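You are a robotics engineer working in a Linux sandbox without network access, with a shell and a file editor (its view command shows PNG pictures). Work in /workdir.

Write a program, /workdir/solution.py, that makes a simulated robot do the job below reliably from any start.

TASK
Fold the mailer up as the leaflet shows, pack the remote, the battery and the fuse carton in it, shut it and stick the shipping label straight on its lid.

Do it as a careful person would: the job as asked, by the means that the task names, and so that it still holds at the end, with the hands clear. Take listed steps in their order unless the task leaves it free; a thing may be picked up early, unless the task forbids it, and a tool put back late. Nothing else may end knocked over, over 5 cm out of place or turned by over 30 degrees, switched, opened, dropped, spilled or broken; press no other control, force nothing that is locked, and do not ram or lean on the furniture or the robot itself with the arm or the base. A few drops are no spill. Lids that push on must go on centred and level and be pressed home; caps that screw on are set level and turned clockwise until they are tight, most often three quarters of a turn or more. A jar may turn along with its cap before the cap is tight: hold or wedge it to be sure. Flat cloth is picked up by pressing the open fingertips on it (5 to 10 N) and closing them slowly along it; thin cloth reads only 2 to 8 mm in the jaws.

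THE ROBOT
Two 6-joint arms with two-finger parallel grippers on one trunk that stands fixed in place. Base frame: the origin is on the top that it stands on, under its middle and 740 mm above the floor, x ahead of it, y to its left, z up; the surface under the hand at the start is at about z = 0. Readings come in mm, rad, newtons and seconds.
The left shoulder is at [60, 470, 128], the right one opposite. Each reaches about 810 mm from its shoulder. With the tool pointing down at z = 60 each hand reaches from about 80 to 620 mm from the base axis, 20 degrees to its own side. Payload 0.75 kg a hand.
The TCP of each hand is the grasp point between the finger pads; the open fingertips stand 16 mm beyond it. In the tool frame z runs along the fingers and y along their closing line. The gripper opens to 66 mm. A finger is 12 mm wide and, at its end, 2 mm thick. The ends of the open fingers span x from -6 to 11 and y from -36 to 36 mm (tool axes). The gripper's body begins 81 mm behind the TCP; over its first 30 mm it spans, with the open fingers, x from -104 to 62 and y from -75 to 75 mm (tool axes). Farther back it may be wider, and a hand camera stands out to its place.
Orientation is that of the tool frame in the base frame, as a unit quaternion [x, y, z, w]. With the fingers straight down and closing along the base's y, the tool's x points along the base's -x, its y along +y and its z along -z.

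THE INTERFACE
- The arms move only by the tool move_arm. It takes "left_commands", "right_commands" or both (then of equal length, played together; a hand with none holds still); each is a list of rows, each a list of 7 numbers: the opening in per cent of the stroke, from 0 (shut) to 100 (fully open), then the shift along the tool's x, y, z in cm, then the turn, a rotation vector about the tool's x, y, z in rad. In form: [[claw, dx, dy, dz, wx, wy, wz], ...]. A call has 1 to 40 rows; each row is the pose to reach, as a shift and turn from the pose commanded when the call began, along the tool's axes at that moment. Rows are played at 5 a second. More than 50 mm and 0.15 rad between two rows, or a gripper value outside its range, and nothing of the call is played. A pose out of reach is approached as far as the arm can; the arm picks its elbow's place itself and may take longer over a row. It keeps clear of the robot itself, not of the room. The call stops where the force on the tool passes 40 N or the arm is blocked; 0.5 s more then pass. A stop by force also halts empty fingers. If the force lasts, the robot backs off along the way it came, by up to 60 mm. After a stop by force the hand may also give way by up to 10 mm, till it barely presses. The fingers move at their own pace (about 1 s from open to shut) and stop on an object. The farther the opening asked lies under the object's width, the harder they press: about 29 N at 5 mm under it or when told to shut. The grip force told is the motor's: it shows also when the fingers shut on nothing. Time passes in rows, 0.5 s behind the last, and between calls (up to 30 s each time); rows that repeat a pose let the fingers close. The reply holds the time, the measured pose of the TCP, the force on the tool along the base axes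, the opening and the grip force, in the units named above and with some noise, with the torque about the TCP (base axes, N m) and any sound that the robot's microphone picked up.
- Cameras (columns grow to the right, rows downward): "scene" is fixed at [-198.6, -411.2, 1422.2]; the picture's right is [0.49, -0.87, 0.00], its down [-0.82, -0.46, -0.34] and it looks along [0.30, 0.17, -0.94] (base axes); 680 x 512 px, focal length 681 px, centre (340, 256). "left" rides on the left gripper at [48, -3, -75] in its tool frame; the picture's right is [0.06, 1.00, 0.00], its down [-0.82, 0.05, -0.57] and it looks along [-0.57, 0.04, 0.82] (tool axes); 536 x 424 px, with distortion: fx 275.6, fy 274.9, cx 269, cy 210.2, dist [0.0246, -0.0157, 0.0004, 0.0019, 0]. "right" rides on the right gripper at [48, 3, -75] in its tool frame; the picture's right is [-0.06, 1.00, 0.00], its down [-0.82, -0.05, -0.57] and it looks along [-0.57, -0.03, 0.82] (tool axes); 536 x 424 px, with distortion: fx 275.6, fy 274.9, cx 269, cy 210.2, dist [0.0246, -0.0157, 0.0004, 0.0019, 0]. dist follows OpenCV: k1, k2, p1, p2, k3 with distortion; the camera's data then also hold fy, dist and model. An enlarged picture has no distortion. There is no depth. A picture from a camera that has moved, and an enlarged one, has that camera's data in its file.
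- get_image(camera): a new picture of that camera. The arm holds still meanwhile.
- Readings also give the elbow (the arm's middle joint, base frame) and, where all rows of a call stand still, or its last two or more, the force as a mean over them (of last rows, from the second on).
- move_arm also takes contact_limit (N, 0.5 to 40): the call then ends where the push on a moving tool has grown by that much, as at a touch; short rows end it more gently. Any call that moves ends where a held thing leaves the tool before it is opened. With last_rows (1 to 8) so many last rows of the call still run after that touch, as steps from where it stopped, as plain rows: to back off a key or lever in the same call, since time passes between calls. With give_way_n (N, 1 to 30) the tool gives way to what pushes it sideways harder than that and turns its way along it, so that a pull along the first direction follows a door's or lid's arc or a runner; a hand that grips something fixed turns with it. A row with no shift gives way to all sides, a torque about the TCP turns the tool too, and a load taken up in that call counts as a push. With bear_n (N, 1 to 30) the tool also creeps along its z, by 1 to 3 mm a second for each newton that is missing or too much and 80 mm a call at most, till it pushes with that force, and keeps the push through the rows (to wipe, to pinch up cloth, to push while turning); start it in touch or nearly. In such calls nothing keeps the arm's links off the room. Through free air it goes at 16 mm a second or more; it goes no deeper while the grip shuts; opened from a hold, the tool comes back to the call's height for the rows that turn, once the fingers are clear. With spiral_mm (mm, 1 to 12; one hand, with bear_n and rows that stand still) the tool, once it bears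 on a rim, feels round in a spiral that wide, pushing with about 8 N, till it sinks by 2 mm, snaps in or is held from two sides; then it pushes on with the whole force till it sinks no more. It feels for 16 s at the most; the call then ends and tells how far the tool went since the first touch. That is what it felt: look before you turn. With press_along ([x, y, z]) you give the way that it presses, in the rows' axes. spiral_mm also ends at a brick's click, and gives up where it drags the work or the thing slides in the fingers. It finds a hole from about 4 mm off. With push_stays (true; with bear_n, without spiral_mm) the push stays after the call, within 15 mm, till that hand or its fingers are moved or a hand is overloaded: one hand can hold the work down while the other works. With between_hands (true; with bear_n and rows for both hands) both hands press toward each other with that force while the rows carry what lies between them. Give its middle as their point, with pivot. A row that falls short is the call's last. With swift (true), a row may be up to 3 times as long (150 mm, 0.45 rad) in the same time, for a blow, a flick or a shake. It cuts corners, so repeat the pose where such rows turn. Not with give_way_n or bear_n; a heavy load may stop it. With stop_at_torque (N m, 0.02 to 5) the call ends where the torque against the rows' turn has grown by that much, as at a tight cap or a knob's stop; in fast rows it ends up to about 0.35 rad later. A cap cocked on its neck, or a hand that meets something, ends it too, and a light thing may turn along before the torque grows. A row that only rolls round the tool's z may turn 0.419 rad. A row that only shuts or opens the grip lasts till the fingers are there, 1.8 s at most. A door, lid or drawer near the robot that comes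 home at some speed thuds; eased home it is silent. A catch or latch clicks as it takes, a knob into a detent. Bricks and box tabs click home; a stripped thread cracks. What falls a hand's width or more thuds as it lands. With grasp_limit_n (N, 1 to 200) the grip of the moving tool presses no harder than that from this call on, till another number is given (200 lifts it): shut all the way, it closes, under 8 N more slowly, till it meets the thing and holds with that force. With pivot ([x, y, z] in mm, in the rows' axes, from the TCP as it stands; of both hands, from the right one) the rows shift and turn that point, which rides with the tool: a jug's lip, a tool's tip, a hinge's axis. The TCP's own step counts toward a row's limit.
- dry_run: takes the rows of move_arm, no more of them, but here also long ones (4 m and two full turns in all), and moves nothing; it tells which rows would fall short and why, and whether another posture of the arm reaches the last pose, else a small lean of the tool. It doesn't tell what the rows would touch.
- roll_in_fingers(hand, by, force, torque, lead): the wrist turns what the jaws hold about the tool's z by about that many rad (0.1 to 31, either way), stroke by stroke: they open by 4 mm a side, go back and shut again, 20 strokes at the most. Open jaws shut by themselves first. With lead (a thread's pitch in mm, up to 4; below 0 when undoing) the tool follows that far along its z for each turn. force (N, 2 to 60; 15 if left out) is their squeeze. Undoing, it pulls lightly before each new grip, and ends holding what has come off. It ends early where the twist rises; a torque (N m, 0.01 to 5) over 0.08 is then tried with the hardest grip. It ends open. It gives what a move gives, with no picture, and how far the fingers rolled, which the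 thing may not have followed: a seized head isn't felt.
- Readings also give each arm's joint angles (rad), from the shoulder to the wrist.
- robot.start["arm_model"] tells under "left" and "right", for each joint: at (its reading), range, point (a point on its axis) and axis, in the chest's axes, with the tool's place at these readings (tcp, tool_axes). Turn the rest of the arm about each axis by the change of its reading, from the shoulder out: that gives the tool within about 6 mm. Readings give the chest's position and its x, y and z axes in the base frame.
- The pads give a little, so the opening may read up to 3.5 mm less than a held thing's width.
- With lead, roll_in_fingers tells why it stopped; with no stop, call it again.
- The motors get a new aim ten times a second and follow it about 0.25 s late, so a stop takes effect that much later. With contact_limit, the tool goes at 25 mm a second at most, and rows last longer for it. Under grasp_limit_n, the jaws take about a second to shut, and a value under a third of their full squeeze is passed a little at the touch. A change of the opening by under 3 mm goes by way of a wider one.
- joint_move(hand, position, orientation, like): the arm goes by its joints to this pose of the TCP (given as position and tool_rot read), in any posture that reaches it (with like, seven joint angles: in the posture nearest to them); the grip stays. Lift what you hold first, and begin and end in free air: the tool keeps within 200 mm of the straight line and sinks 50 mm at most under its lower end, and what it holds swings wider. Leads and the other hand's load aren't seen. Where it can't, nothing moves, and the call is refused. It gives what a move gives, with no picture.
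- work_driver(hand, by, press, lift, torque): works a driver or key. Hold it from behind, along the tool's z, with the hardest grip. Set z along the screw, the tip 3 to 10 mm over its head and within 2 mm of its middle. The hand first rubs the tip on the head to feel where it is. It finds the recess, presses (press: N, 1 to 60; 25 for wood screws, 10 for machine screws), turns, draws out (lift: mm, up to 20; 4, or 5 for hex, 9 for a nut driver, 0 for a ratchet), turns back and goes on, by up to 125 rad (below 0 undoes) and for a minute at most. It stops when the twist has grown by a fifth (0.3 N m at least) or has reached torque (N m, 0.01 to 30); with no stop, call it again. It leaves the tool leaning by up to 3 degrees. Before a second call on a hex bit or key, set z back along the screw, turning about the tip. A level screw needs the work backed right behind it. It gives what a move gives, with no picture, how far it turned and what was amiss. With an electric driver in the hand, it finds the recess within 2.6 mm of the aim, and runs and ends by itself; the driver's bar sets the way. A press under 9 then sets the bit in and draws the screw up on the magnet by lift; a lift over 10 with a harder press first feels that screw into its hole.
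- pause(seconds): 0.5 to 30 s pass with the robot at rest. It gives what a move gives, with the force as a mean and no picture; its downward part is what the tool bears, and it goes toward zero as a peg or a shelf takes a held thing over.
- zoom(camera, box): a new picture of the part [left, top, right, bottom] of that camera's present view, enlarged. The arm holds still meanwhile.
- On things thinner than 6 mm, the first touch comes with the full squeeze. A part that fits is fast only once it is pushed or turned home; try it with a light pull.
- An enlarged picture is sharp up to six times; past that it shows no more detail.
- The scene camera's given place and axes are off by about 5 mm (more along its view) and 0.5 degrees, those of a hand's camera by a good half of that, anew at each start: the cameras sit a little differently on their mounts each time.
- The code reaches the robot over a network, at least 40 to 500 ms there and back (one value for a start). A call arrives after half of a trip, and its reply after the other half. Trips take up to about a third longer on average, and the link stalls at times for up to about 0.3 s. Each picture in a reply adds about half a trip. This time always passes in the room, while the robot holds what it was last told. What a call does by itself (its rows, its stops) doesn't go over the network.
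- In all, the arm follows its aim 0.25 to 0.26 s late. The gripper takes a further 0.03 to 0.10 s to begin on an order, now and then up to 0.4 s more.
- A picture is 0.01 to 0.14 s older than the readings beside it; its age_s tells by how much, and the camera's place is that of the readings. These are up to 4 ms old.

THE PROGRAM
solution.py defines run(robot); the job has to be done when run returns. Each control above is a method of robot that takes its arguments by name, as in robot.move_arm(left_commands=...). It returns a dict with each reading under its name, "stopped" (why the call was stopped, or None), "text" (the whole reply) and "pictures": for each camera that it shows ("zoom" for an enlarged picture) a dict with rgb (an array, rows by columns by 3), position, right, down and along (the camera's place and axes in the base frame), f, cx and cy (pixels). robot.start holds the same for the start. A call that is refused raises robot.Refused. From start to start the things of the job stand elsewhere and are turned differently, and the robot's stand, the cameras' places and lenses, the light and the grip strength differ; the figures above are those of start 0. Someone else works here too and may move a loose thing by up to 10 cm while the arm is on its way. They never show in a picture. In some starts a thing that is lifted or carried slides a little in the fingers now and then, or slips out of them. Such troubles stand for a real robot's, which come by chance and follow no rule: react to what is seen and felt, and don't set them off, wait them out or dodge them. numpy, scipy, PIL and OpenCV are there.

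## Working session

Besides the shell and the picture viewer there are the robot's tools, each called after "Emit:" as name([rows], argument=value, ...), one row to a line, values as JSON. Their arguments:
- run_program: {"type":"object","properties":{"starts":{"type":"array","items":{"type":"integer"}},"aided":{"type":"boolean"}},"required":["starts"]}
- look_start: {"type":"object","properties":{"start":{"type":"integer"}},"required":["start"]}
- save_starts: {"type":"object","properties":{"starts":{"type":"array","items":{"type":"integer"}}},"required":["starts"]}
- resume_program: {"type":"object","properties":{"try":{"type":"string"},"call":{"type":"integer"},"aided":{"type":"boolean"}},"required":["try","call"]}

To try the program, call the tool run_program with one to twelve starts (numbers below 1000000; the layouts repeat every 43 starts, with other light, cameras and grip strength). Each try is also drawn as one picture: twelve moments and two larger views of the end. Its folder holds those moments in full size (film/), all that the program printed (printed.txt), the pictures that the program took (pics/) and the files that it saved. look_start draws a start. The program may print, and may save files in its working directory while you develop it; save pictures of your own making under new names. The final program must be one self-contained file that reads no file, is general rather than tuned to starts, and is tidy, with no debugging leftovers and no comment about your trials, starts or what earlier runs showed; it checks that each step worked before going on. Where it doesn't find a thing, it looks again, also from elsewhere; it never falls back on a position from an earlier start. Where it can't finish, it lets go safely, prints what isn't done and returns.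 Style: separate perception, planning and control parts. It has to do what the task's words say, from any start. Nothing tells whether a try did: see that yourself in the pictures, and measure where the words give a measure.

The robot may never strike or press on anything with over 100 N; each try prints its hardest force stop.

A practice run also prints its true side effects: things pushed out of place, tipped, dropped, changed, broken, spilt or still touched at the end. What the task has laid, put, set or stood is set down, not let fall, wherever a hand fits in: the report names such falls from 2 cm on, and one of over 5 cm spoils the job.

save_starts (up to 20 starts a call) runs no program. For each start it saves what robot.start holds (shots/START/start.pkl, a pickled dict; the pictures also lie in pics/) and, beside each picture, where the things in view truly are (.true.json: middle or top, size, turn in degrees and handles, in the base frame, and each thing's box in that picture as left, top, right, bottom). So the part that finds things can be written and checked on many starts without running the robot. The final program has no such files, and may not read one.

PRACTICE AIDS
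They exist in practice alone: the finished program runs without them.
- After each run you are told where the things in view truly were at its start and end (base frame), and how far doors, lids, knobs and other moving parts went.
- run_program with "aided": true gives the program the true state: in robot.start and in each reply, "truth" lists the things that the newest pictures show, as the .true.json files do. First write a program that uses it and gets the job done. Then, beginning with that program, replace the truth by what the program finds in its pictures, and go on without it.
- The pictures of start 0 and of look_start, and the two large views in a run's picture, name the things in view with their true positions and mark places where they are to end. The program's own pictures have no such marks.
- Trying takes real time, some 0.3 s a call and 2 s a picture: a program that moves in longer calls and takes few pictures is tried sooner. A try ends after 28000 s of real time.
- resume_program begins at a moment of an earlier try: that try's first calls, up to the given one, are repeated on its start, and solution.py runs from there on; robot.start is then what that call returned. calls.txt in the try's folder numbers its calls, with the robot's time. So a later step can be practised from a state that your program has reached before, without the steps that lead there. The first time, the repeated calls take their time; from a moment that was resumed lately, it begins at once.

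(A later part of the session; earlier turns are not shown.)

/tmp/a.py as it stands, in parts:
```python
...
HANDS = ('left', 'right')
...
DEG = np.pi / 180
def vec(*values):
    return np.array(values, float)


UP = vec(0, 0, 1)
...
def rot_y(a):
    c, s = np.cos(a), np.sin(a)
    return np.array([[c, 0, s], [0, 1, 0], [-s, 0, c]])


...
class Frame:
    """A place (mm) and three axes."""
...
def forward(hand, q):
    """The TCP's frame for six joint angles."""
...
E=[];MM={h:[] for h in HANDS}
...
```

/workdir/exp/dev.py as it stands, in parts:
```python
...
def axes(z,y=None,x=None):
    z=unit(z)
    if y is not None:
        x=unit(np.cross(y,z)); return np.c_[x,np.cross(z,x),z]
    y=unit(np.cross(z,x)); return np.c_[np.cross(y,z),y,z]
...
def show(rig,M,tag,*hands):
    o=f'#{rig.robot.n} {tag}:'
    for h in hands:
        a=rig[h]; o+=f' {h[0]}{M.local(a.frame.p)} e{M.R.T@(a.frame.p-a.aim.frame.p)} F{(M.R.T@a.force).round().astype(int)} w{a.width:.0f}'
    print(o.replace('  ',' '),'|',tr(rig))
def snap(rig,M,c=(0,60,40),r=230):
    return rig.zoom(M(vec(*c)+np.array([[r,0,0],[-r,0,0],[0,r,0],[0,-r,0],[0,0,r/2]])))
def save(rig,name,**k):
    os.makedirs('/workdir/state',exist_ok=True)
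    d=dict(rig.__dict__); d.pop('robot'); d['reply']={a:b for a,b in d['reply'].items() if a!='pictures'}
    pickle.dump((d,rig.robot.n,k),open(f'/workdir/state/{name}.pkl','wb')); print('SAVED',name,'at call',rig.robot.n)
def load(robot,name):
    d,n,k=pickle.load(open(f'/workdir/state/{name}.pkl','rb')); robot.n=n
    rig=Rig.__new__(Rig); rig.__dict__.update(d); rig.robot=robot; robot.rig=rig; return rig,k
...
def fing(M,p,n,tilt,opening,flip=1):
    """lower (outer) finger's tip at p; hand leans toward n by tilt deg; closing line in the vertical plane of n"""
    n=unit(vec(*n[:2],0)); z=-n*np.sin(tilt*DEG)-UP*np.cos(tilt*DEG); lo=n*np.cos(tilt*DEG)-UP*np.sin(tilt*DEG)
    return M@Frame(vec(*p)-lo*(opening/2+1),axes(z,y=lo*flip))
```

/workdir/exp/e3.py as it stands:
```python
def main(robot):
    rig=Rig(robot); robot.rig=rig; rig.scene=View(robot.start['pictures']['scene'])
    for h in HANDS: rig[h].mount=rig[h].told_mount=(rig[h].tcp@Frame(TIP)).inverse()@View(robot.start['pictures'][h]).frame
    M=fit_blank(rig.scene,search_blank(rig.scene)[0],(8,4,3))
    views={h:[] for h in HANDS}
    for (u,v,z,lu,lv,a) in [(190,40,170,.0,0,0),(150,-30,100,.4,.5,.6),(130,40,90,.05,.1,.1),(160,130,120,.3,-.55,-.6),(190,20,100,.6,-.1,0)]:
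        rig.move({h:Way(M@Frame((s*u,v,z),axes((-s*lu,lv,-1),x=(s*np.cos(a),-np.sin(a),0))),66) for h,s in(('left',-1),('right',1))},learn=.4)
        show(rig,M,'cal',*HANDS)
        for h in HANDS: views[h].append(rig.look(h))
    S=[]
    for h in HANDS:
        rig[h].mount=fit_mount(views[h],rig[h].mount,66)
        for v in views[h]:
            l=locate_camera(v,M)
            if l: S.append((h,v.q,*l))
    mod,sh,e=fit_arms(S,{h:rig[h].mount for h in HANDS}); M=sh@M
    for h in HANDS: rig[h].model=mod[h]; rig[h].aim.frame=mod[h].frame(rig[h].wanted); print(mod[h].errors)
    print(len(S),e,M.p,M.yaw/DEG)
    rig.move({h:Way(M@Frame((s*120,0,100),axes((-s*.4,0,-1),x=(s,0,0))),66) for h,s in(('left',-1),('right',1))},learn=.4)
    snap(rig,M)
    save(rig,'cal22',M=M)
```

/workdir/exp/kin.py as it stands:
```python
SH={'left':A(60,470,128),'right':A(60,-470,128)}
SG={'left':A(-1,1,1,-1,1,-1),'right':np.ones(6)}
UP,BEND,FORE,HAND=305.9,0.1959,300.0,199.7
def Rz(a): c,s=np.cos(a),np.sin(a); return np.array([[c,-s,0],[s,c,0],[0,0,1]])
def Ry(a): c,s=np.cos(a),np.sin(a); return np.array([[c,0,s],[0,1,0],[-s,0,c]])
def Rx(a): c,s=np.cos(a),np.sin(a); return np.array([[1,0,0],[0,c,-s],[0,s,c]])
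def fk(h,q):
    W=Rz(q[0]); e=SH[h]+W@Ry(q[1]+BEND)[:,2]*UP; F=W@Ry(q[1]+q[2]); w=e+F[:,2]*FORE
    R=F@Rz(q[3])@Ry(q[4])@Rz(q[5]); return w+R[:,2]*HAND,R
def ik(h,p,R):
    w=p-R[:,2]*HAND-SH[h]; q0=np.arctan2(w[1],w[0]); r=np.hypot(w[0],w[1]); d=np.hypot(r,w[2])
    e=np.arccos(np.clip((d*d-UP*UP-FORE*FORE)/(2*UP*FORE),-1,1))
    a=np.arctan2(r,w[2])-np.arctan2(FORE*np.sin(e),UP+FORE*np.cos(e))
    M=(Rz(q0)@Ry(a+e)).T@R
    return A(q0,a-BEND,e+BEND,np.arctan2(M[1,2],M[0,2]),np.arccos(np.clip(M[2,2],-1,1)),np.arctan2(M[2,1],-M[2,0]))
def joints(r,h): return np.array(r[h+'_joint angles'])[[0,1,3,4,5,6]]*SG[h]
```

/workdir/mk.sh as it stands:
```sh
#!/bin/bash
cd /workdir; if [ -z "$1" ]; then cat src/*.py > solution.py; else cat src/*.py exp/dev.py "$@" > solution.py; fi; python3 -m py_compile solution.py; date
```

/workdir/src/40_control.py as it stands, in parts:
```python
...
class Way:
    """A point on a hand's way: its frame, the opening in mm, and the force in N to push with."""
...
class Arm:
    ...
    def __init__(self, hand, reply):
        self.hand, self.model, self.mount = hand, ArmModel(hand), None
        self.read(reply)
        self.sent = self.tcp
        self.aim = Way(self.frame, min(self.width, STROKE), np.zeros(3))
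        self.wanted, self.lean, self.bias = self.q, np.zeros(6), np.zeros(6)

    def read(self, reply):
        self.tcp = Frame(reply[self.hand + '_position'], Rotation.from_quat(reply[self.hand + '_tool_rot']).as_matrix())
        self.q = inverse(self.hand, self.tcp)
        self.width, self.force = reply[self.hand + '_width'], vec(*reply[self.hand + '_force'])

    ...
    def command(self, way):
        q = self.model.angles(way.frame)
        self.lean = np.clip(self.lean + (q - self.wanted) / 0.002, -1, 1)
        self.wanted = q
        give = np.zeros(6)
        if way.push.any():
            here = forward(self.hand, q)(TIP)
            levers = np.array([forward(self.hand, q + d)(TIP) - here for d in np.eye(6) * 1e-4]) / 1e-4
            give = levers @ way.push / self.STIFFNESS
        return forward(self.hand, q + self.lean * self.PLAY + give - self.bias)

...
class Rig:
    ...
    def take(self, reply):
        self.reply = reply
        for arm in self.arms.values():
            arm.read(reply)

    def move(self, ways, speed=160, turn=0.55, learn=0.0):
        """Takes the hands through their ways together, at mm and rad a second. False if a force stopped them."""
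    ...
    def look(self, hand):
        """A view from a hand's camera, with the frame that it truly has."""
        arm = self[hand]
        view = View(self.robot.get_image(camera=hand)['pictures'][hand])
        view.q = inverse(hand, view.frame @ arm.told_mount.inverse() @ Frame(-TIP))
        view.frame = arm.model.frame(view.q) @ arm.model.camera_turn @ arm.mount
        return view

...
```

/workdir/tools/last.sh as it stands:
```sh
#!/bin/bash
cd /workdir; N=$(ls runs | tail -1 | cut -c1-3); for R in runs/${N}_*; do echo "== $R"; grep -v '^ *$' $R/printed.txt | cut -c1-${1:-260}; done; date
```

```bash
cd /workdir; cat exp/lib0.py exp/kin.py > /tmp/a.py; cat >> /tmp/a.py <<'E'
for s in (22,34,42):
    log,pics=pickle.load(open(f'runs/006_start{s}/id.pkl','rb'))
    for hh in H:
        T=[];E=[]
        W=lambda q:(lambda p,R:p-R[:,2]*HAND)(*fk(hh,q))
        for cm,r in log[1:]:
            q=joints(r,hh); J=np.array([(W(q+d)-W(q))/1000 for d in np.eye(6)*1e-5])/1e-5
            T.append(J@r[hh+'_force']); E.append(q-ik(hh,*cm[hh]))
        T=np.array(T);E=np.array(E)
        print('  K',[('%.0f'%np.polyfit(E[:,j],T[:,j],1)[0],'%.2f'%np.polyfit(E[:,j],T[:,j],1)[1],'%.2f'%np.corrcoef(E[:,j],T[:,j])[0,1],'%.1f %.1f'%(T[:,j].min(),T[:,j].max())) for j in range(3)])
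E
python3 /tmp/a.py;  P=runs/008_start22/pics; ls $P
```

```text
  K [('10', '0.06', '0.19', '-0.4 0.4'), ('52', '-0.21', '0.91', '-1.0 1.4'), ('82', '0.20', '0.84', '-1.1 1.2')]
  K [('1', '0.02', '0.01', '-0.3 0.4'), ('55', '0.37', '0.91', '-1.2 1.8'), ('64', '-0.02', '0.87', '-0.9 1.3')]
  K [('29', '-0.03', '0.47', '-0.6 0.4'), ('52', '-0.21', '0.90', '-1.0 1.2'), ('77', '0.20', '0.83', '-0.9 1.3')]
  K [('9', '0.01', '0.27', '-0.3 0.3'), ('56', '0.36', '0.89', '-1.3 1.6'), ('60', '-0.27', '0.73', '-1.1 1.3')]
  K [('20', '-0.04', '0.28', '-0.7 0.4'), ('53', '-0.18', '0.89', '-1.3 1.3'), ('41', '0.11', '0.57', '-1.0 1.2')]
  K [('3', '0.03', '0.05', '-0.4 0.6'), ('62', '0.34', '0.94', '-1.3 1.5'), ('74', '-0.13', '0.87', '-1.1 0.9')]
020_zoom.json
020_zoom.png
027_right.json
027_right.png
033_right.json
033_right.png
050_zoom.json
050_zoom.png
```

```bash
cd /workdir; python3 - <<'E'
s=open('src/40_control.py').read()
s=s.replace("""        self.lean = np.clip(self.lean + (q - self.wanted) / 0.002, -1, 1)
        self.wanted = q
        give""","        give")
s=s.replace("""        return forward(self.hand, q + self.lean""","""        self.lean = np.clip(self.lean + (q + give - self.wanted - self.give) / 0.002, -1, 1)
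        self.wanted, self.give = q, give
        return forward(self.hand, q + self.lean""")
s=s.replace("self.wanted, self.lean, self.bias = self.q, np.zeros(6), np.zeros(6)","self.wanted, self.give, self.lean, self.bias = self.q, np.zeros(6), np.zeros(6), np.zeros(6)")
open('src/40_control.py','w').write(s)
s=open('exp/e3.py').read().replace('def main','def calib').replace("    snap(rig,M)\n    save(rig,'cal22',M=M)\n","    save(rig,f'cal{start_no()}',M=M); return rig,M\n").replace("        show(rig,M,'cal',*HANDS)\n","").replace("; print(mod[h].errors)","")
open('exp/dev.py','a').write("def start_no(): return int(os.getcwd().split('start')[-1].split('_')[0].split('/')[0])\n"+s)
E
cat > exp/e5.py <<'E'
def main(robot):
    rig,M=calib(robot); L,R='left','right'; var=(start_no()-22)//43
    hold=lambda z,u=-50,v=-30:M@Frame((u,v,z),axes((.4,0,-1),x=(0,-1,0)))
    n=(1,0); F=lambda u,z,v=-90,t=45,o=66:fing(M,(u,v,z),n,t,o,-1)
    def dohold(v):
        rig.move({L:Way(hold(20,v=v),0)},learn=.4); rig.move({L:Way(hold(3,v=v),0)})
        for f in (8,16,24): rig.move({L:Way(None,0,(0,0,-f))}); show(rig,M,f'press{f}',L)
    def bends():
        arc=lambda a,r=38:F(95+r*np.cos(a*DEG)+2.5*np.sin(a*DEG),1.5+r*np.sin(a*DEG)-2.5*np.cos(a*DEG))
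        rig.move({R:[Way(F(165,30),66),Way(F(160,2)),Way(F(136,2))]}); show(rig,M,'under',R)
        for top in (60,90,120):
            rig.move({R:[Way(arc(a)) for a in range(30,top+1,30)]},speed=90); show(rig,M,f'at {top}',R)
            rig.move({R:[Way(arc(a)) for a in range(top-30,0,-30)]+[Way(F(140,3))]}); show(rig,M,f'back',R)
        rig.take(robot.pause(seconds=4)); show(rig,M,'wait')
    if var==0:
        dohold(-50); rig.look(R)
        rig.move({R:Way(F(158,15,t=10),66)},learn=.4); rig.move({R:Way(F(158,0,t=10),66,(0,0,-2))}); show(rig,M,'down',R)
        rig.move({R:[Way(F(151,0,t=10),66,(0,0,-2)),Way(F(150.5,0,t=10),66,(-7,0,-1))]},speed=30); show(rig,M,'edge',R)
        for a in (8,16,24,32,40,50):
            c,s=np.cos(a*DEG),np.sin(a*DEG)
            rig.move({R:Way(F(96+54.6*c+1.5*s,54.6*s,t=10),66,M.R@(-6*c,0,-6*s))},speed=30); show(rig,M,f'lift{a}',R)
        rig.move({R:Way(F(165,30,t=10))}); show(rig,M,'off',R)
        bends()
    if var==1:
        rig.look(R); rig.move({L:Way(hold(80,-170),0)})
        G=lambda z,t,o:M@Frame(vec(92,-90,z)+rot_y(-t*DEG)@vec(o/2+1,0,0),rot_y(-t*DEG)@axes(-UP,y=(-1,0,0)))
        rig.move({R:Way(G(20,-3,66),66)},learn=.4); rig.move({R:Way(G(8,-3,66),66)},learn=.7)
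        rig.move({R:[Way(G(3,-3,66)),Way(None,66,(0,0,-10))]}); show(rig,M,'down',R)
        rig.move({R:[Way(G(3,-3,max(o,56)),o,(0,0,-10)) for o in (62,58,55,55,55)]}); show(rig,M,'shut',R); print(rig.reply['right_gripper_force'])
        for a in (8,16,24,32,40):
            rig.move({R:Way(G(3,a,56),55,(0,0,-10))},speed=30); show(rig,M,f'lift{a}',R)
        snap(rig,M)
        rig.move({R:[Way(G(3,40,66),66)]*3+[Way(G(60,40,66))]}); show(rig,M,'off',R)
        rig.move({R:Way(F(150,60))}); dohold(-50); bends()
    if var==2:
        dohold(-50); rig.look(R)
        for t,f,o in ((65,4,66),(25,10,66),(65,15,66)):
            rig.move({R:Way(F(158,12,t=t),o)},learn=.4); rig.move({R:Way(F(158,0.5,t=t),o,(0,0,-f))}); show(rig,M,f'down{t} {f}',R)
            rig.move({R:[Way(F(151,0.5,t=t),o,(0,0,-f)),Way(F(150.5,0.5,t=t),o,M.R@(-7-f,0,-f))]},speed=30); show(rig,M,'edge',R)
            rig.move({R:Way(F(150,5,t=t),o,M.R@(-7,0,0))},speed=30); show(rig,M,'up',R)
            rig.move({R:Way(F(149,12,t=t),o,M.R@(-7,0,0))},speed=30); show(rig,M,'up',R)
            rig.move({R:Way(F(143,1,t=t),o,M.R@(-3,0,0))},speed=100); show(rig,M,'dive',R)
            rig.move({R:Way(F(158,3,t=t),o)}); show(rig,M,'off',R)
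    snap(rig,M)
E
./mk.sh exp/e5.py
```

```text
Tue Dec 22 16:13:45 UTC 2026
```

Emit:
run_program(starts=[22,65,108], aided=true)

```text
start 22: the program ran to its end; ended at 52 s after 41 calls; force stops 1, the hardest at 40 N; side effects: none; picture: runs/009_start22/film.png
truly, at the start (base frame, mm): mailer middle [288.0, 51.0, 2.0], turned -89.0 degrees; remote middle [536.0, 276.0, 8.0], turned 75.0 degrees; mailer inside top [292.0, 51.0, 3.0], turned -89.0 degrees; battery middle [314.0, 396.0, 8.0], turned -126.0 degrees; fuse carton middle [160.0, 280.0, 8.0], turned -49.0 degrees; shipping label middle [275.0, -359.0, 75.0], turned -71.0 degrees; mailer right back ear middle [384.0, -69.0, 2.0], turned to 0.0 degrees (shut 90.0, open 0.0); mailer right outer wall middle [291.0, -83.0, 2.0], turned to -0.0 degrees (shut 90.0, open 0.0); mailer right wall top middle [292.0, -122.0, 2.0], turned to 0.0 degrees (shut 90.0, open 0.0); mailer back wall middle [383.0, 53.0, 2.0], turned to -0.0 degrees (shut 90.0, open 0.0); mailer right inner wall middle [293.0, -160.0, 2.0], turned to 0.0 degrees (shut 90.0, open 0.0); mailer right lid wing middle [478.0, -59.0, 2.0], turned to 0.0 degrees (shut 90.0, open 0.0); mailer right front ear middle [198.0, -72.0, 2.0], turned to -0.0 degrees (shut 90.0, open 0.0); mailer lid middle [476.0, 55.0, 2.0], turned to -0.0 degrees (shut 90.0, open 0.0); mailer front wall middle [194.0, 49.0, 2.0], turned to 0.0 degrees (shut 90.0, open 0.0); mailer left inner wall middle [284.0, 262.0, 2.0], turned to 0.0 degrees (shut 90.0, open 0.0)
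truly, at the end (base frame, mm): mailer middle [291.0, 60.0, 2.0], turned -90.0 degrees; remote middle [536.0, 276.0, 8.0], turned 75.0 degrees; mailer inside top [295.0, 60.0, 3.0], turned -90.0 degrees; battery middle [314.0, 396.0, 8.0], turned -126.0 degrees; fuse carton middle [160.0, 280.0, 8.0], turned -49.0 degrees; shipping label middle [275.0, -359.0, 75.0], turned -71.0 degrees; mailer right front ear middle [199.0, -62.0, 2.0], turned to 0.2 degrees (shut 90.0, open 0.0); mailer front wall middle [197.0, 59.0, 2.0], turned to 0.3 degrees (shut 90.0, open 0.0); mailer left front ear middle [197.0, 181.0, 2.0], turned to 0.1 degrees (shut 90.0, open 0.0); mailer right outer wall middle [292.0, -74.0, 2.0], turned to 0.1 degrees (shut 90.0, open 0.0); mailer left outer wall middle [290.0, 194.0, 2.0], turned to 0.1 degrees (shut 90.0, open 0.0); mailer right wall top middle [292.0, -113.0, 2.0], turned to -0.0 degrees (shut 90.0, open 0.0); mailer right inner wall middle [292.0, -151.0, 2.0], turned to -0.0 degrees (shut 90.0, open 0.0); mailer left wall top middle [290.0, 233.0, 2.0], turned to -0.0 degrees (shut 90.0, open 0.0); mailer back wall middle [386.0, 61.0, 2.0], turned to -0.0 degrees (shut 90.0, open 0.0); mailer left back ear middle [383.0, 182.0, 2.0], turned to 0.2 degrees (shut 90.0, open 0.0)
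truly, parts that move: mailer right back ear turns from 90 (shut) to 0 (open) degrees: 0 at the start, 0 to 0 on the way, -0 at the end; mailer right outer wall turns from 90 (shut) to 0 (open) degrees: -0 at the start, -0 to 0.1 on the way, 0.1 at the end; mailer right wall top turns from 90 (shut) to 0 (open) degrees: 0 at the start, 0 to 0 on the way, -0 at the end; mailer back wall turns from 90 (shut) to 0 (open) degrees: -0 at the start, -0 to -0 on the way, -0 at the end; mailer right inner wall turns from 90 (shut) to 0 (open) degrees: 0 at the start, 0 to 0 on the way, -0 at the end; mailer right lid wing turns from 90 (shut) to 0 (open) degrees: 0 at the start, 0 to 0 on the way, 0 at the end; mailer right front ear turns from 90 (shut) to 0 (open) degrees: -0 at the start, -0.1 to 0.3 on the way, 0.2 at the end; mailer lid turns from 90 (shut) to 0 (open) degrees: -0 at the start, -0 to -0 on the way, -0 at the end
 the commanded pose is now the measured one']
#34 at 60: r[112.6 -86.1 32.2] e[0. 0. 0.] F[-2 1 1] w66 | M[291, 60, 1] -90 t0
#35 back: r[116.8 -91.6 25.4] e[ 0.8 -1.6 -1.6] F[-2 0 3] w66 | M[291, 60, 2] -90 t0
#36 at 90: r[ 77.2 -92.8 55.4] e[ 3.7 -2.8 -8.1] F[ 5 -2 1] w66 | M[291, 60, 2] -90 t0
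#37 back: r[116.8 -93.6 25.2] e[ 0.8 -3.6 -1.9] F[-7 1 8] w65 | M[291, 60, 2] -90 t0
#38 at 120: r[ 57.7 -91.1 53.8] e[ 3.6 -1.1 -5.9] F[ 6 -2 2] w66 | M[291, 60, 2] -90 t0
#39 back: r[115.8 -89.8 25.6] e[-0.2 0.2 -1.5] F[-2 0 6] w66 | M[291, 60, 2] -90 t0
#40 wait: | M[291, 60, 2] -90 t0
real 158 s

start 65: the program ran to its end; ended at 65 s after 44 calls; force stops 0; side effects: return mailer is still touched; picture: runs/009_start65/film.png
truly, at the start (base frame, mm): mailer middle [288.0, 51.0, 2.0], turned -89.0 degrees; remote middle [536.0, 276.0, 8.0], turned 75.0 degrees; mailer inside top [292.0, 51.0, 3.0], turned -89.0 degrees; battery middle [314.0, 396.0, 8.0], turned -126.0 degrees; fuse carton middle [160.0, 280.0, 8.0], turned -49.0 degrees; shipping label middle [275.0, -359.0, 75.0], turned -71.0 degrees; mailer right back ear middle [384.0, -69.0, 2.0], turned to 0.0 degrees (shut 90.0, open 0.0); mailer right outer wall middle [291.0, -83.0, 2.0], turned to -0.0 degrees (shut 90.0, open 0.0); mailer back wall middle [383.0, 53.0, 2.0], turned to -0.0 degrees (shut 90.0, open 0.0); mailer right wall top middle [292.0, -122.0, 2.0], turned to 0.0 degrees (shut 90.0, open 0.0); mailer right lid wing middle [478.0, -59.0, 2.0], turned to 0.0 degrees (shut 90.0, open 0.0); mailer right inner wall middle [293.0, -160.0, 2.0], turned to 0.0 degrees (shut 90.0, open 0.0); mailer lid middle [476.0, 55.0, 2.0], turned to -0.0 degrees (shut 90.0, open 0.0); mailer right front ear middle [198.0, -72.0, 2.0], turned to -0.0 degrees (shut 90.0, open 0.0); mailer front wall middle [194.0, 49.0, 2.0], turned to 0.0 degrees (shut 90.0, open 0.0); mailer left back ear middle [379.0, 174.0, 2.0], turned to 0.0 degrees (shut 90.0, open 0.0)
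truly, at the end (base frame, mm): mailer middle [290.0, 62.0, 2.0], turned -90.0 degrees; remote middle [536.0, 276.0, 8.0], turned 75.0 degrees; mailer inside top [294.0, 62.0, 3.0], turned -90.0 degrees; battery middle [314.0, 396.0, 8.0], turned -126.0 degrees; fuse carton middle [160.0, 280.0, 8.0], turned -49.0 degrees; shipping label middle [275.0, -359.0, 75.0], turned -71.0 degrees; mailer right front ear middle [196.0, -50.0, 21.0], turned to 46.8 degrees (shut 90.0, open 0.0); mailer front wall middle [196.0, 63.0, 2.0], turned to 0.1 degrees (shut 90.0, open 0.0); mailer left front ear middle [197.0, 184.0, 2.0], turned to 0.3 degrees (shut 90.0, open 0.0); mailer right outer wall middle [289.0, -72.0, 2.0], turned to 0.2 degrees (shut 90.0, open 0.0); mailer right wall top middle [289.0, -111.0, 2.0], turned to -0.1 degrees (shut 90.0, open 0.0); mailer left outer wall middle [290.0, 196.0, 2.0], turned to 0.4 degrees (shut 90.0, open 0.0); mailer right inner wall middle [289.0, -149.0, 2.0], turned to -0.0 degrees (shut 90.0, open 0.0); mailer left wall top middle [290.0, 235.0, 2.0], turned to -0.0 degrees (shut 90.0, open 0.0); mailer back wall middle [384.0, 62.0, 2.0], turned to -0.0 degrees (shut 90.0, open 0.0); mailer left back ear middle [383.0, 183.0, 2.0], turned to 0.2 degrees (shut 90.0, open 0.0)
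truly, parts that move: mailer right back ear turns from 90 (shut) to 0 (open) degrees: 0 at the start, 0 to 0 on the way, 0 at the end; mailer right outer wall turns from 90 (shut) to 0 (open) degrees: -0 at the start, -0 to 0.2 on the way, 0.2 at the end; mailer back wall turns from 90 (shut) to 0 (open) degrees: -0 at the start, -0 to -0 on the way, -0 at the end; mailer right wall top turns from 90 (shut) to 0 (open) degrees: 0 at the start, -0.1 to 0 on the way, -0.1 at the end; mailer right lid wing turns from 90 (shut) to 0 (open) degrees: 0 at the start, 0 to 0 on the way, 0 at the end; mailer right inner wall turns from 90 (shut) to 0 (open) degrees: 0 at the start, 0 to 0 on the way, -0 at the end; mailer lid turns from 90 (shut) to 0 (open) degrees: -0 at the start, -0 to -0 on the way, -0 at the end; mailer right front ear turns from 90 (shut) to 0 (open) degrees: -0 at the start, -0 to 95.5 on the way, 46.8 at the end
7 at 60: r[103. -84.2 51.8] e[10.9 5.8 -5.4] F[29 -7 11] w66 | M[290, 63, 2] -90 t0 rfe=30
#38 back: r[114.6 -86.1 28.4] e[-1.4 3.9 1.4] F[-2 1 3] w66 | M[290, 63, 2] -90 t0 rfe=14
#39 at 90: r[ 75.5 -88.7 63.5] e[ 2.1 1.3 -0.1] F[ 8 -2 1] w66 | M[290, 63, 2] -90 t0 rfe=67
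#40 back: r[115.8 -88.1 28.3] e[-0.2 1.9 1.3] F[-1 0 2] w66 | M[290, 63, 2] -90 t0 rfe=31
#41 at 120: r[ 55.4 -87.6 58.8] e[ 1.3 2.4 -0.9] F[ 6 -3 1] w66 | M[290, 62, 2] -90 t0 rfe=96
#42 back: r[115.8 -86.7 29. ] e[-0.2 3.3 2. ] F[-1 1 2] w66 | M[290, 62, 2] -90 t0 rfe=47
#43 wait: | M[290, 62, 2] -90 t0 rfe=47
real 199 s

start 108: the program ran to its end; ended at 45 s after 44 calls; force stops 1, the hardest at 40 N; side effects: return mailer is still touched; picture: runs/009_start108/film.png
truly, at the start (base frame, mm): mailer middle [288.0, 51.0, 2.0], turned -89.0 degrees; remote middle [536.0, 276.0, 8.0], turned 75.0 degrees; mailer inside top [292.0, 51.0, 3.0], turned -89.0 degrees; battery middle [314.0, 396.0, 8.0], turned -126.0 degrees; fuse carton middle [160.0, 280.0, 8.0], turned -49.0 degrees; mailer right back ear middle [384.0, -69.0, 2.0], turned to 0.0 degrees (shut 90.0, open 0.0); mailer right outer wall middle [291.0, -83.0, 2.0], turned to -0.0 degrees (shut 90.0, open 0.0); mailer right wall top middle [292.0, -122.0, 2.0], turned to 0.0 degrees (shut 90.0, open 0.0); mailer back wall middle [383.0, 53.0, 2.0], turned to -0.0 degrees (shut 90.0, open 0.0); mailer right inner wall middle [293.0, -160.0, 2.0], turned to 0.0 degrees (shut 90.0, open 0.0); mailer right lid wing middle [478.0, -59.0, 2.0], turned to 0.0 degrees (shut 90.0, open 0.0); mailer right front ear middle [198.0, -72.0, 2.0], turned to -0.0 degrees (shut 90.0, open 0.0); mailer lid middle [476.0, 55.0, 2.0], turned to -0.0 degrees (shut 90.0, open 0.0); mailer front wall middle [194.0, 49.0, 2.0], turned to 0.0 degrees (shut 90.0, open 0.0); mailer left inner wall middle [284.0, 262.0, 2.0], turned to 0.0 degrees (shut 90.0, open 0.0); mailer left wall top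 middle [285.0, 224.0, 2.0], turned to 0.0 degrees (shut 90.0, open 0.0)
truly, at the end (base frame, mm): mailer middle [287.0, 53.0, 2.0], turned -89.0 degrees; remote middle [536.0, 276.0, 8.0], turned 75.0 degrees; mailer inside top [291.0, 53.0, 3.0], turned -89.0 degrees; battery middle [314.0, 396.0, 8.0], turned -126.0 degrees; fuse carton middle [160.0, 280.0, 8.0], turned -49.0 degrees; shipping label middle [275.0, -359.0, 75.0], turned -71.0 degrees; mailer right front ear middle [196.0, -70.0, 2.0], turned to -0.0 degrees (shut 90.0, open 0.0); mailer front wall middle [193.0, 51.0, 2.0], turned to 0.0 degrees (shut 90.0, open 0.0); mailer left front ear middle [192.0, 172.0, 2.0], turned to 0.0 degrees (shut 90.0, open 0.0); mailer left outer wall middle [285.0, 186.0, 2.0], turned to 0.0 degrees (shut 90.0, open 0.0); mailer right wall top middle [290.0, -120.0, 2.0], turned to -0.0 degrees (shut 90.0, open 0.0); mailer right outer wall middle [290.0, -81.0, 2.0], turned to 0.0 degrees (shut 90.0, open 0.0); mailer right inner wall middle [291.0, -159.0, 2.0], turned to -0.0 degrees (shut 90.0, open 0.0); mailer left wall top middle [284.0, 225.0, 2.0], turned to -0.0 degrees (shut 90.0, open 0.0); mailer back wall middle [382.0, 54.0, 2.0], turned to -0.0 degrees (shut 90.0, open 0.0); mailer left back ear middle [378.0, 175.0, 2.0], turned to 0.0 degrees (shut 90.0, open 0.0)
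truly, parts that move: mailer right back ear turns from 90 (shut) to 0 (open) degrees: 0 at the start, 0 to 0 on the way, -0 at the end; mailer right outer wall turns from 90 (shut) to 0 (open) degrees: -0 at the start, -0 to -0 on the way, 0 at the end; mailer right wall top turns from 90 (shut) to 0 (open) degrees: 0 at the start, 0 to 0 on the way, -0 at the end; mailer back wall turns from 90 (shut) to 0 (open) degrees: -0 at the start, -0 to -0 on the way, -0 at the end; mailer right inner wall turns from 90 (shut) to 0 (open) degrees: 0 at the start, 0 to 0 on the way, -0 at the end; mailer right lid wing turns from 90 (shut) to 0 (open) degrees: 0 at the start, 0 to 0 on the way, 0 at the end; mailer right front ear turns from 90 (shut) to 0 (open) degrees: -0 at the start, -0.1 to 0.9 on the way, -0 at the end; mailer lid turns from 90 (shut) to 0 (open) degrees: -0 at the start, -0 to -0 on the way, -0 at the end
>> 39 ['stopped in row 3 (right hand): the force on the tool passed its limit at 40 N (the readings are from after the stop); the commanded pose is now the measured one']
#39 edge: r[142.6 -90.  30.6] e[0. 0. 0.] F[-3 1 2] w66 | M[287, 53, 2] -89 t0
#40 up: r[135.1 -91.2 36.9] e[-0.5 -1.2 1. ] F[ 2 -2 -2] w66 | M[287, 53, 2] -89 t0
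#41 up: r[134.5 -92.  39.9] e[-0.1 -2. -2.9] F[ 1 -1 -5] w66 | M[287, 53, 2] -89 t0
#42 dive: r[129.9 -90.1 33.2] e[ 1.2 -0.1 1.4] F[ 6 -3 7] w65 | M[287, 53, 2] -89 t0
#43 off: r[144.8 -90.2 30.3] e[ 1.2 -0.2 -3.6] F[-4 3 -4] w66 | M[287, 53, 2] -89 t0
real 153 s
```

```bash
cd /workdir; tools/last.sh
```

```text
== runs/009_start108
10 0.5867255780655197 [286.3  46.4   0. ] -89.57914828720718
SAVED cal108 at call 16
#19 press8: l[-50.4 -49.9  2. ] e[-0.4 0.1 -1. ] F[3 2 6] w0 | M[288, 51, 2] -89 t0
#20 press16: l[-50.6 -49.9  1.9] e[-0.6 0.1 -1.1] F[ 6 4 12] w0 | M[288, 51, 2] -89 t0
#21 press24: l[-50.8 -50.1  1.8] e[-0.8 -0.1 -1.2] F[ 8 5 16] w0 | M[288, 51, 2] -89 t0
#24 down65 4: r[144. -90.4 30.3] e[ 0.3 -0.4 -1. ] F[-1 2 4] w66 | M[288, 52, 2] -89 t0
#25 edge: r[132.8 -92.7 35.2] e[-3.3 -2.7 3.9] F[ 3 -2 3] w66 | M[288, 52, 2] -89 t0
#26 up: r[131. -91.5 38.2] e[-4.7 -1.5 2.4] F[ 1 1 -5] w66 | M[287, 53, 2] -89 t0
#27 up: r[130. -92.8 45.5] e[-4.6 -2.8 2.7] F[ 1 -2 -4] w66 | M[287, 53, 2] -89 t0
#28 dive: r[127.1 -91.2 34.7] e[-1.5 -1.2 2.9] F[ 4 -2 3] w66 | M[287, 53, 2] -89 t0
#29 off: r[141.8 -90.6 33.5] e[-1.8 -0.6 -0.3] F[-4 3 -3] w66 | M[287, 53, 2] -89 t0
#31 down25 10: r[129.9 -93.8 13.2] e[ 2.7 -3.8 -1.7] F[ 2 -1 13] w66 | M[287, 53, 2] -89 t0
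#32 edge: r[111.3 -93.6 20.9] e[-8.4 -3.6 6. ] F[ 5 -2 0] w66 | M[287, 53, 2] -89 t0
#33 up: r[114.4 -91.2 21.2] e[-4.8 -1.2 1.8] F[ 1 -1 -4] w66 | M[287, 53, 2] -89 t0
#34 up: r[113.8 -90.2 26.9] e[-4.4 -0.2 0.5] F[ 0 0 -5] w66 | M[287, 53, 2] -89 t0
#35 dive: r[110.5 -90.2 18.6] e[-1.7 -0.2 3.3] F[ 5 -3 2] w66 | M[287, 53, 2] -89 t0
#36 off: r[126.4 -89.8 15.5] e[-0.7 0.2 -1.9] F[-6 2 -3] w66 | M[287, 53, 2] -89 t0
#38 down65 15: r[146.6 -91.4 29.2] e[ 3. -1.4 -2.1] F[ 3 -2 16] w65 | M[287, 53, 2] -89 t0
   >> 39 ['stopped in row 3 (right hand): the force on the tool passed its limit at 40 N (the readings are from after the stop); the commanded pose is now the measured one']
#39 edge: r[142.6 -90.  30.6] e[0. 0. 0.] F[-3 1 2] w66 | M[287, 53, 2] -89 t0
#40 up: r[135.1 -91.2 36.9] e[-0.5 -1.2 1. ] F[ 2 -2 -2] w66 | M[287, 53, 2] -89 t0
#41 up: r[134.5 -92.  39.9] e[-0.1 -2. -2.9] F[ 1 -1 -5] w66 | M[287, 53, 2] -89 t0
#42 dive: r[129.9 -90.1 33.2] e[ 1.2 -0.1 1.4] F[ 6 -3 7] w65 | M[287, 53, 2] -89 t0
#43 off: r[144.8 -90.2 30.3] e[ 1.2 -0.2 -3.6] F[-4 3 -4] w66 | M[287, 53, 2] -89 t0
real 153 s
== runs/009_start22
10 0.6576866306477435 [287.  44.   0.] -89.56980403440649
SAVED cal22 at call 16
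#19 press8: l[-51.3 -50.2  2.2] e[-1.3 -0.2 -0.8] F[2 1 6] w0 | M[288, 51, 2] -89 t0
#20 press16: l[-51.5 -50.2  2. ] e[-1.5 -0.2 -1. ] F[ 6 4 12] w0 | M[288, 51, 2] -89 t0
#21 press24: l[-51.7 -50.3  2. ] e[-1.7 -0.3 -1. ] F[ 6 2 14] w0 | M[288, 51, 2] -89 t0
#24 down: r[124.7 -89.9  5.9] e[0.2 0.1 0. ] F[ 0 -1 5] w66 | M[288, 51, 2] -89 t0
#25 edge: r[116.8 -96.2  6. ] e[-0.2 -6.2 0.1] F[ 7 -1 2] w66 | M[288, 52, 2] -89 t0
#26 lift8: r[112.4 -90.9 11.7] e[-4.4 -0.9 -1.8] F[-1 -1 -3] w66 | M[288, 52, 2] -89 t0
#27 lift16: r[111.6 -89.7 19.6] e[-3.8 0.3 -1.3] F[ 1 -1 -4] w66 | M[288, 52, 2] -89 t0
#28 lift24: r[109.4 -90.5 24.4] e[-3.6 -0.5 -3.7] F[ 0 0 -5] w66 | M[288, 52, 2] -89 t0
#29 lift32: r[106.5 -91.7 30.7] e[-3.2 -1.7 -4.2] F[ 2 1 -4] w66 | M[288, 52, 2] -89 t0
#30 lift40: r[103.2 -91.3 37.3] e[-2.1 -1.3 -3.7] F[ 4 -1 -3] w66 | M[288, 52, 2] -89 t0
#31 lift50: r[ 98.3 -91.4 44. ] e[-0.4 -1.4 -3.7] F[ 7 -2 0] w66 | M[288, 52, 2] -89 t0
#32 off: r[132.3 -91.2 32.3] e[ 0.8 -1.2 -3.6] F[-6 2 -1] w66 | M[288, 52, 2] -89 t0
#33 under: r[117.7 -88.4 26.5] e[5.8 1.6 0.5] F[30 -9 17] w66 | M[289, 55, 2] -89 t0
   >> 34 ['stopped in row 3 (left hand): the force on the tool passed its limit at 40 N (the readings are from after the stop); the commanded pose is now the measured one']
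#34 at 60: r[112.6 -86.1 32.2] e[0. 0. 0.] F[-2 1 1] w66 | M[291, 60, 1] -90 t0
#35 back: r[116.8 -91.6 25.4] e[ 0.8 -1.6 -1.6] F[-2 0 3] w66 | M[291, 60, 2] -90 t0
#36 at 90: r[ 77.2 -92.8 55.4] e[ 3.7 -2.8 -8.1] F[ 5 -2 1] w66 | M[291, 60, 2] -90 t0
#37 back: r[116.8 -93.6 25.2] e[ 0.8 -3.6 -1.9] F[-7 1 8] w65 | M[291, 60, 2] -90 t0
#38 at 120: r[ 57.7 -91.1 53.8] e[ 3.6 -1.1 -5.9] F[ 6 -2 2] w66 | M[291, 60, 2] -90 t0
#39 back: r[115.8 -89.8 25.6] e[-0.2 0.2 -1.5] F[-2 0 6] w66 | M[291, 60, 2] -90 t0
#40 wait: | M[291, 60, 2] -90 t0
real 158 s
== runs/009_start65
10 0.6494199763647515 [285.7  44.5   0. ] -89.6501567737695
SAVED cal65 at call 16
#21 down: r[125.7 -90.8  0.8] e[-0.3 -0.8 -0.5] F[-5 1 18] w66 | M[288, 51, 2] -89 t0
#22 shut: r[123.1 -89.7  0.4] e[ 2.1 0.3 -1.1] F[10 -3 8] w54 | M[289, 51, 2] -89 t0
0.1
#23 lift8: r[121.1 -89.4  5.6] e[ 0.4 0.6 -1.4] F[ 8 -2 7] w54 | M[290, 52, 2] -89 t0
#24 lift16: r[119.7 -89.2  9.3] e[-0.2 0.8 -1.7] F[ 8 -2 8] w54 | M[290, 52, 2] -89 t0
#25 lift24: r[118.1 -89.3 13.1] e[-0.4 0.7 -1.7] F[ 9 -3 8] w54 | M[290, 52, 2] -89 t0
#26 lift32: r[115.7 -89.  16.6] e[-0.9 1. -1.7] F[ 9 -3 7] w54 | M[290, 53, 2] -89 t0
#27 lift40: r[112.8 -89.  19.5] e[-1.4 1. -2.2] F[10 -2 7] w54 | M[291, 53, 2] -89 t0
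#29 off: r[118.6 -89.9 70.6] e[ 0.6  0.1 -11.3] F[ 2 -1 -3] w66 | M[290, 53, 2] -89 t0
#33 press8: l[-49.1 -49.9  1.9] e[ 0.9 0.1 -1.1] F[3 3 6] w0 | M[290, 53, 2] -89 t0
#34 press16: l[-49.3 -50.  1.7] e[ 0.7 0. -1.3] F[ 8 4 12] w0 | M[290, 53, 2] -89 t0
#35 press24: l[-49.9 -50.3  1.7] e[ 0.1 -0.3 -1.3] F[ 9 7 15] w0 | M[289, 53, 2] -89 t0
#36 under: r[117.6 -84.6 23.6] e[ 5.7 5.4 -2.5] F[29 -8 16] w66 | M[290, 58, 2] -89 t0
#37 at 60: r[103. -84.2 51.8] e[10.9 5.8 -5.4] F[29 -7 11] w66 | M[290, 63, 2] -90 t0 rfe=30
#38 back: r[114.6 -86.1 28.4] e[-1.4 3.9 1.4] F[-2 1 3] w66 | M[290, 63, 2] -90 t0 rfe=14
#39 at 90: r[ 75.5 -88.7 63.5] e[ 2.1 1.3 -0.1] F[ 8 -2 1] w66 | M[290, 63, 2] -90 t0 rfe=67
#40 back: r[115.8 -88.1 28.3] e[-0.2 1.9 1.3] F[-1 0 2] w66 | M[290, 63, 2] -90 t0 rfe=31
#41 at 120: r[ 55.4 -87.6 58.8] e[ 1.3 2.4 -0.9] F[ 6 -3 1] w66 | M[290, 62, 2] -90 t0 rfe=96
#42 back: r[115.8 -86.7 29. ] e[-0.2 3.3 2. ] F[-1 1 2] w66 | M[290, 62, 2] -90 t0 rfe=47
#43 wait: | M[290, 62, 2] -90 t0 rfe=47
real 199 s
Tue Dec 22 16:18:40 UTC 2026
```

```bash
cd /workdir; ls; wc -l src/*.py exp/*.py; cat mk.sh
```

```text
__pycache__
exp
mk.sh
pics
runs
shots
solution.py
src
start0
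state
tools
  170 src/10_geometry.py
  223 src/20_perception.py
  113 src/40_control.py
   71 exp/dev.py
   24 exp/e1.py
   23 exp/e2.py
   21 exp/e3.py
   20 exp/e4.py
   44 exp/e5.py
   16 exp/kin.py
   60 exp/lib0.py
   36 exp/vis0.py
  821 total
#!/bin/bash
cd /workdir; if [ -z "$1" ]; then cat src/*.py > solution.py; else cat src/*.py exp/dev.py "$@" > solution.py; fi; python3 -m py_compile solution.py; date
```

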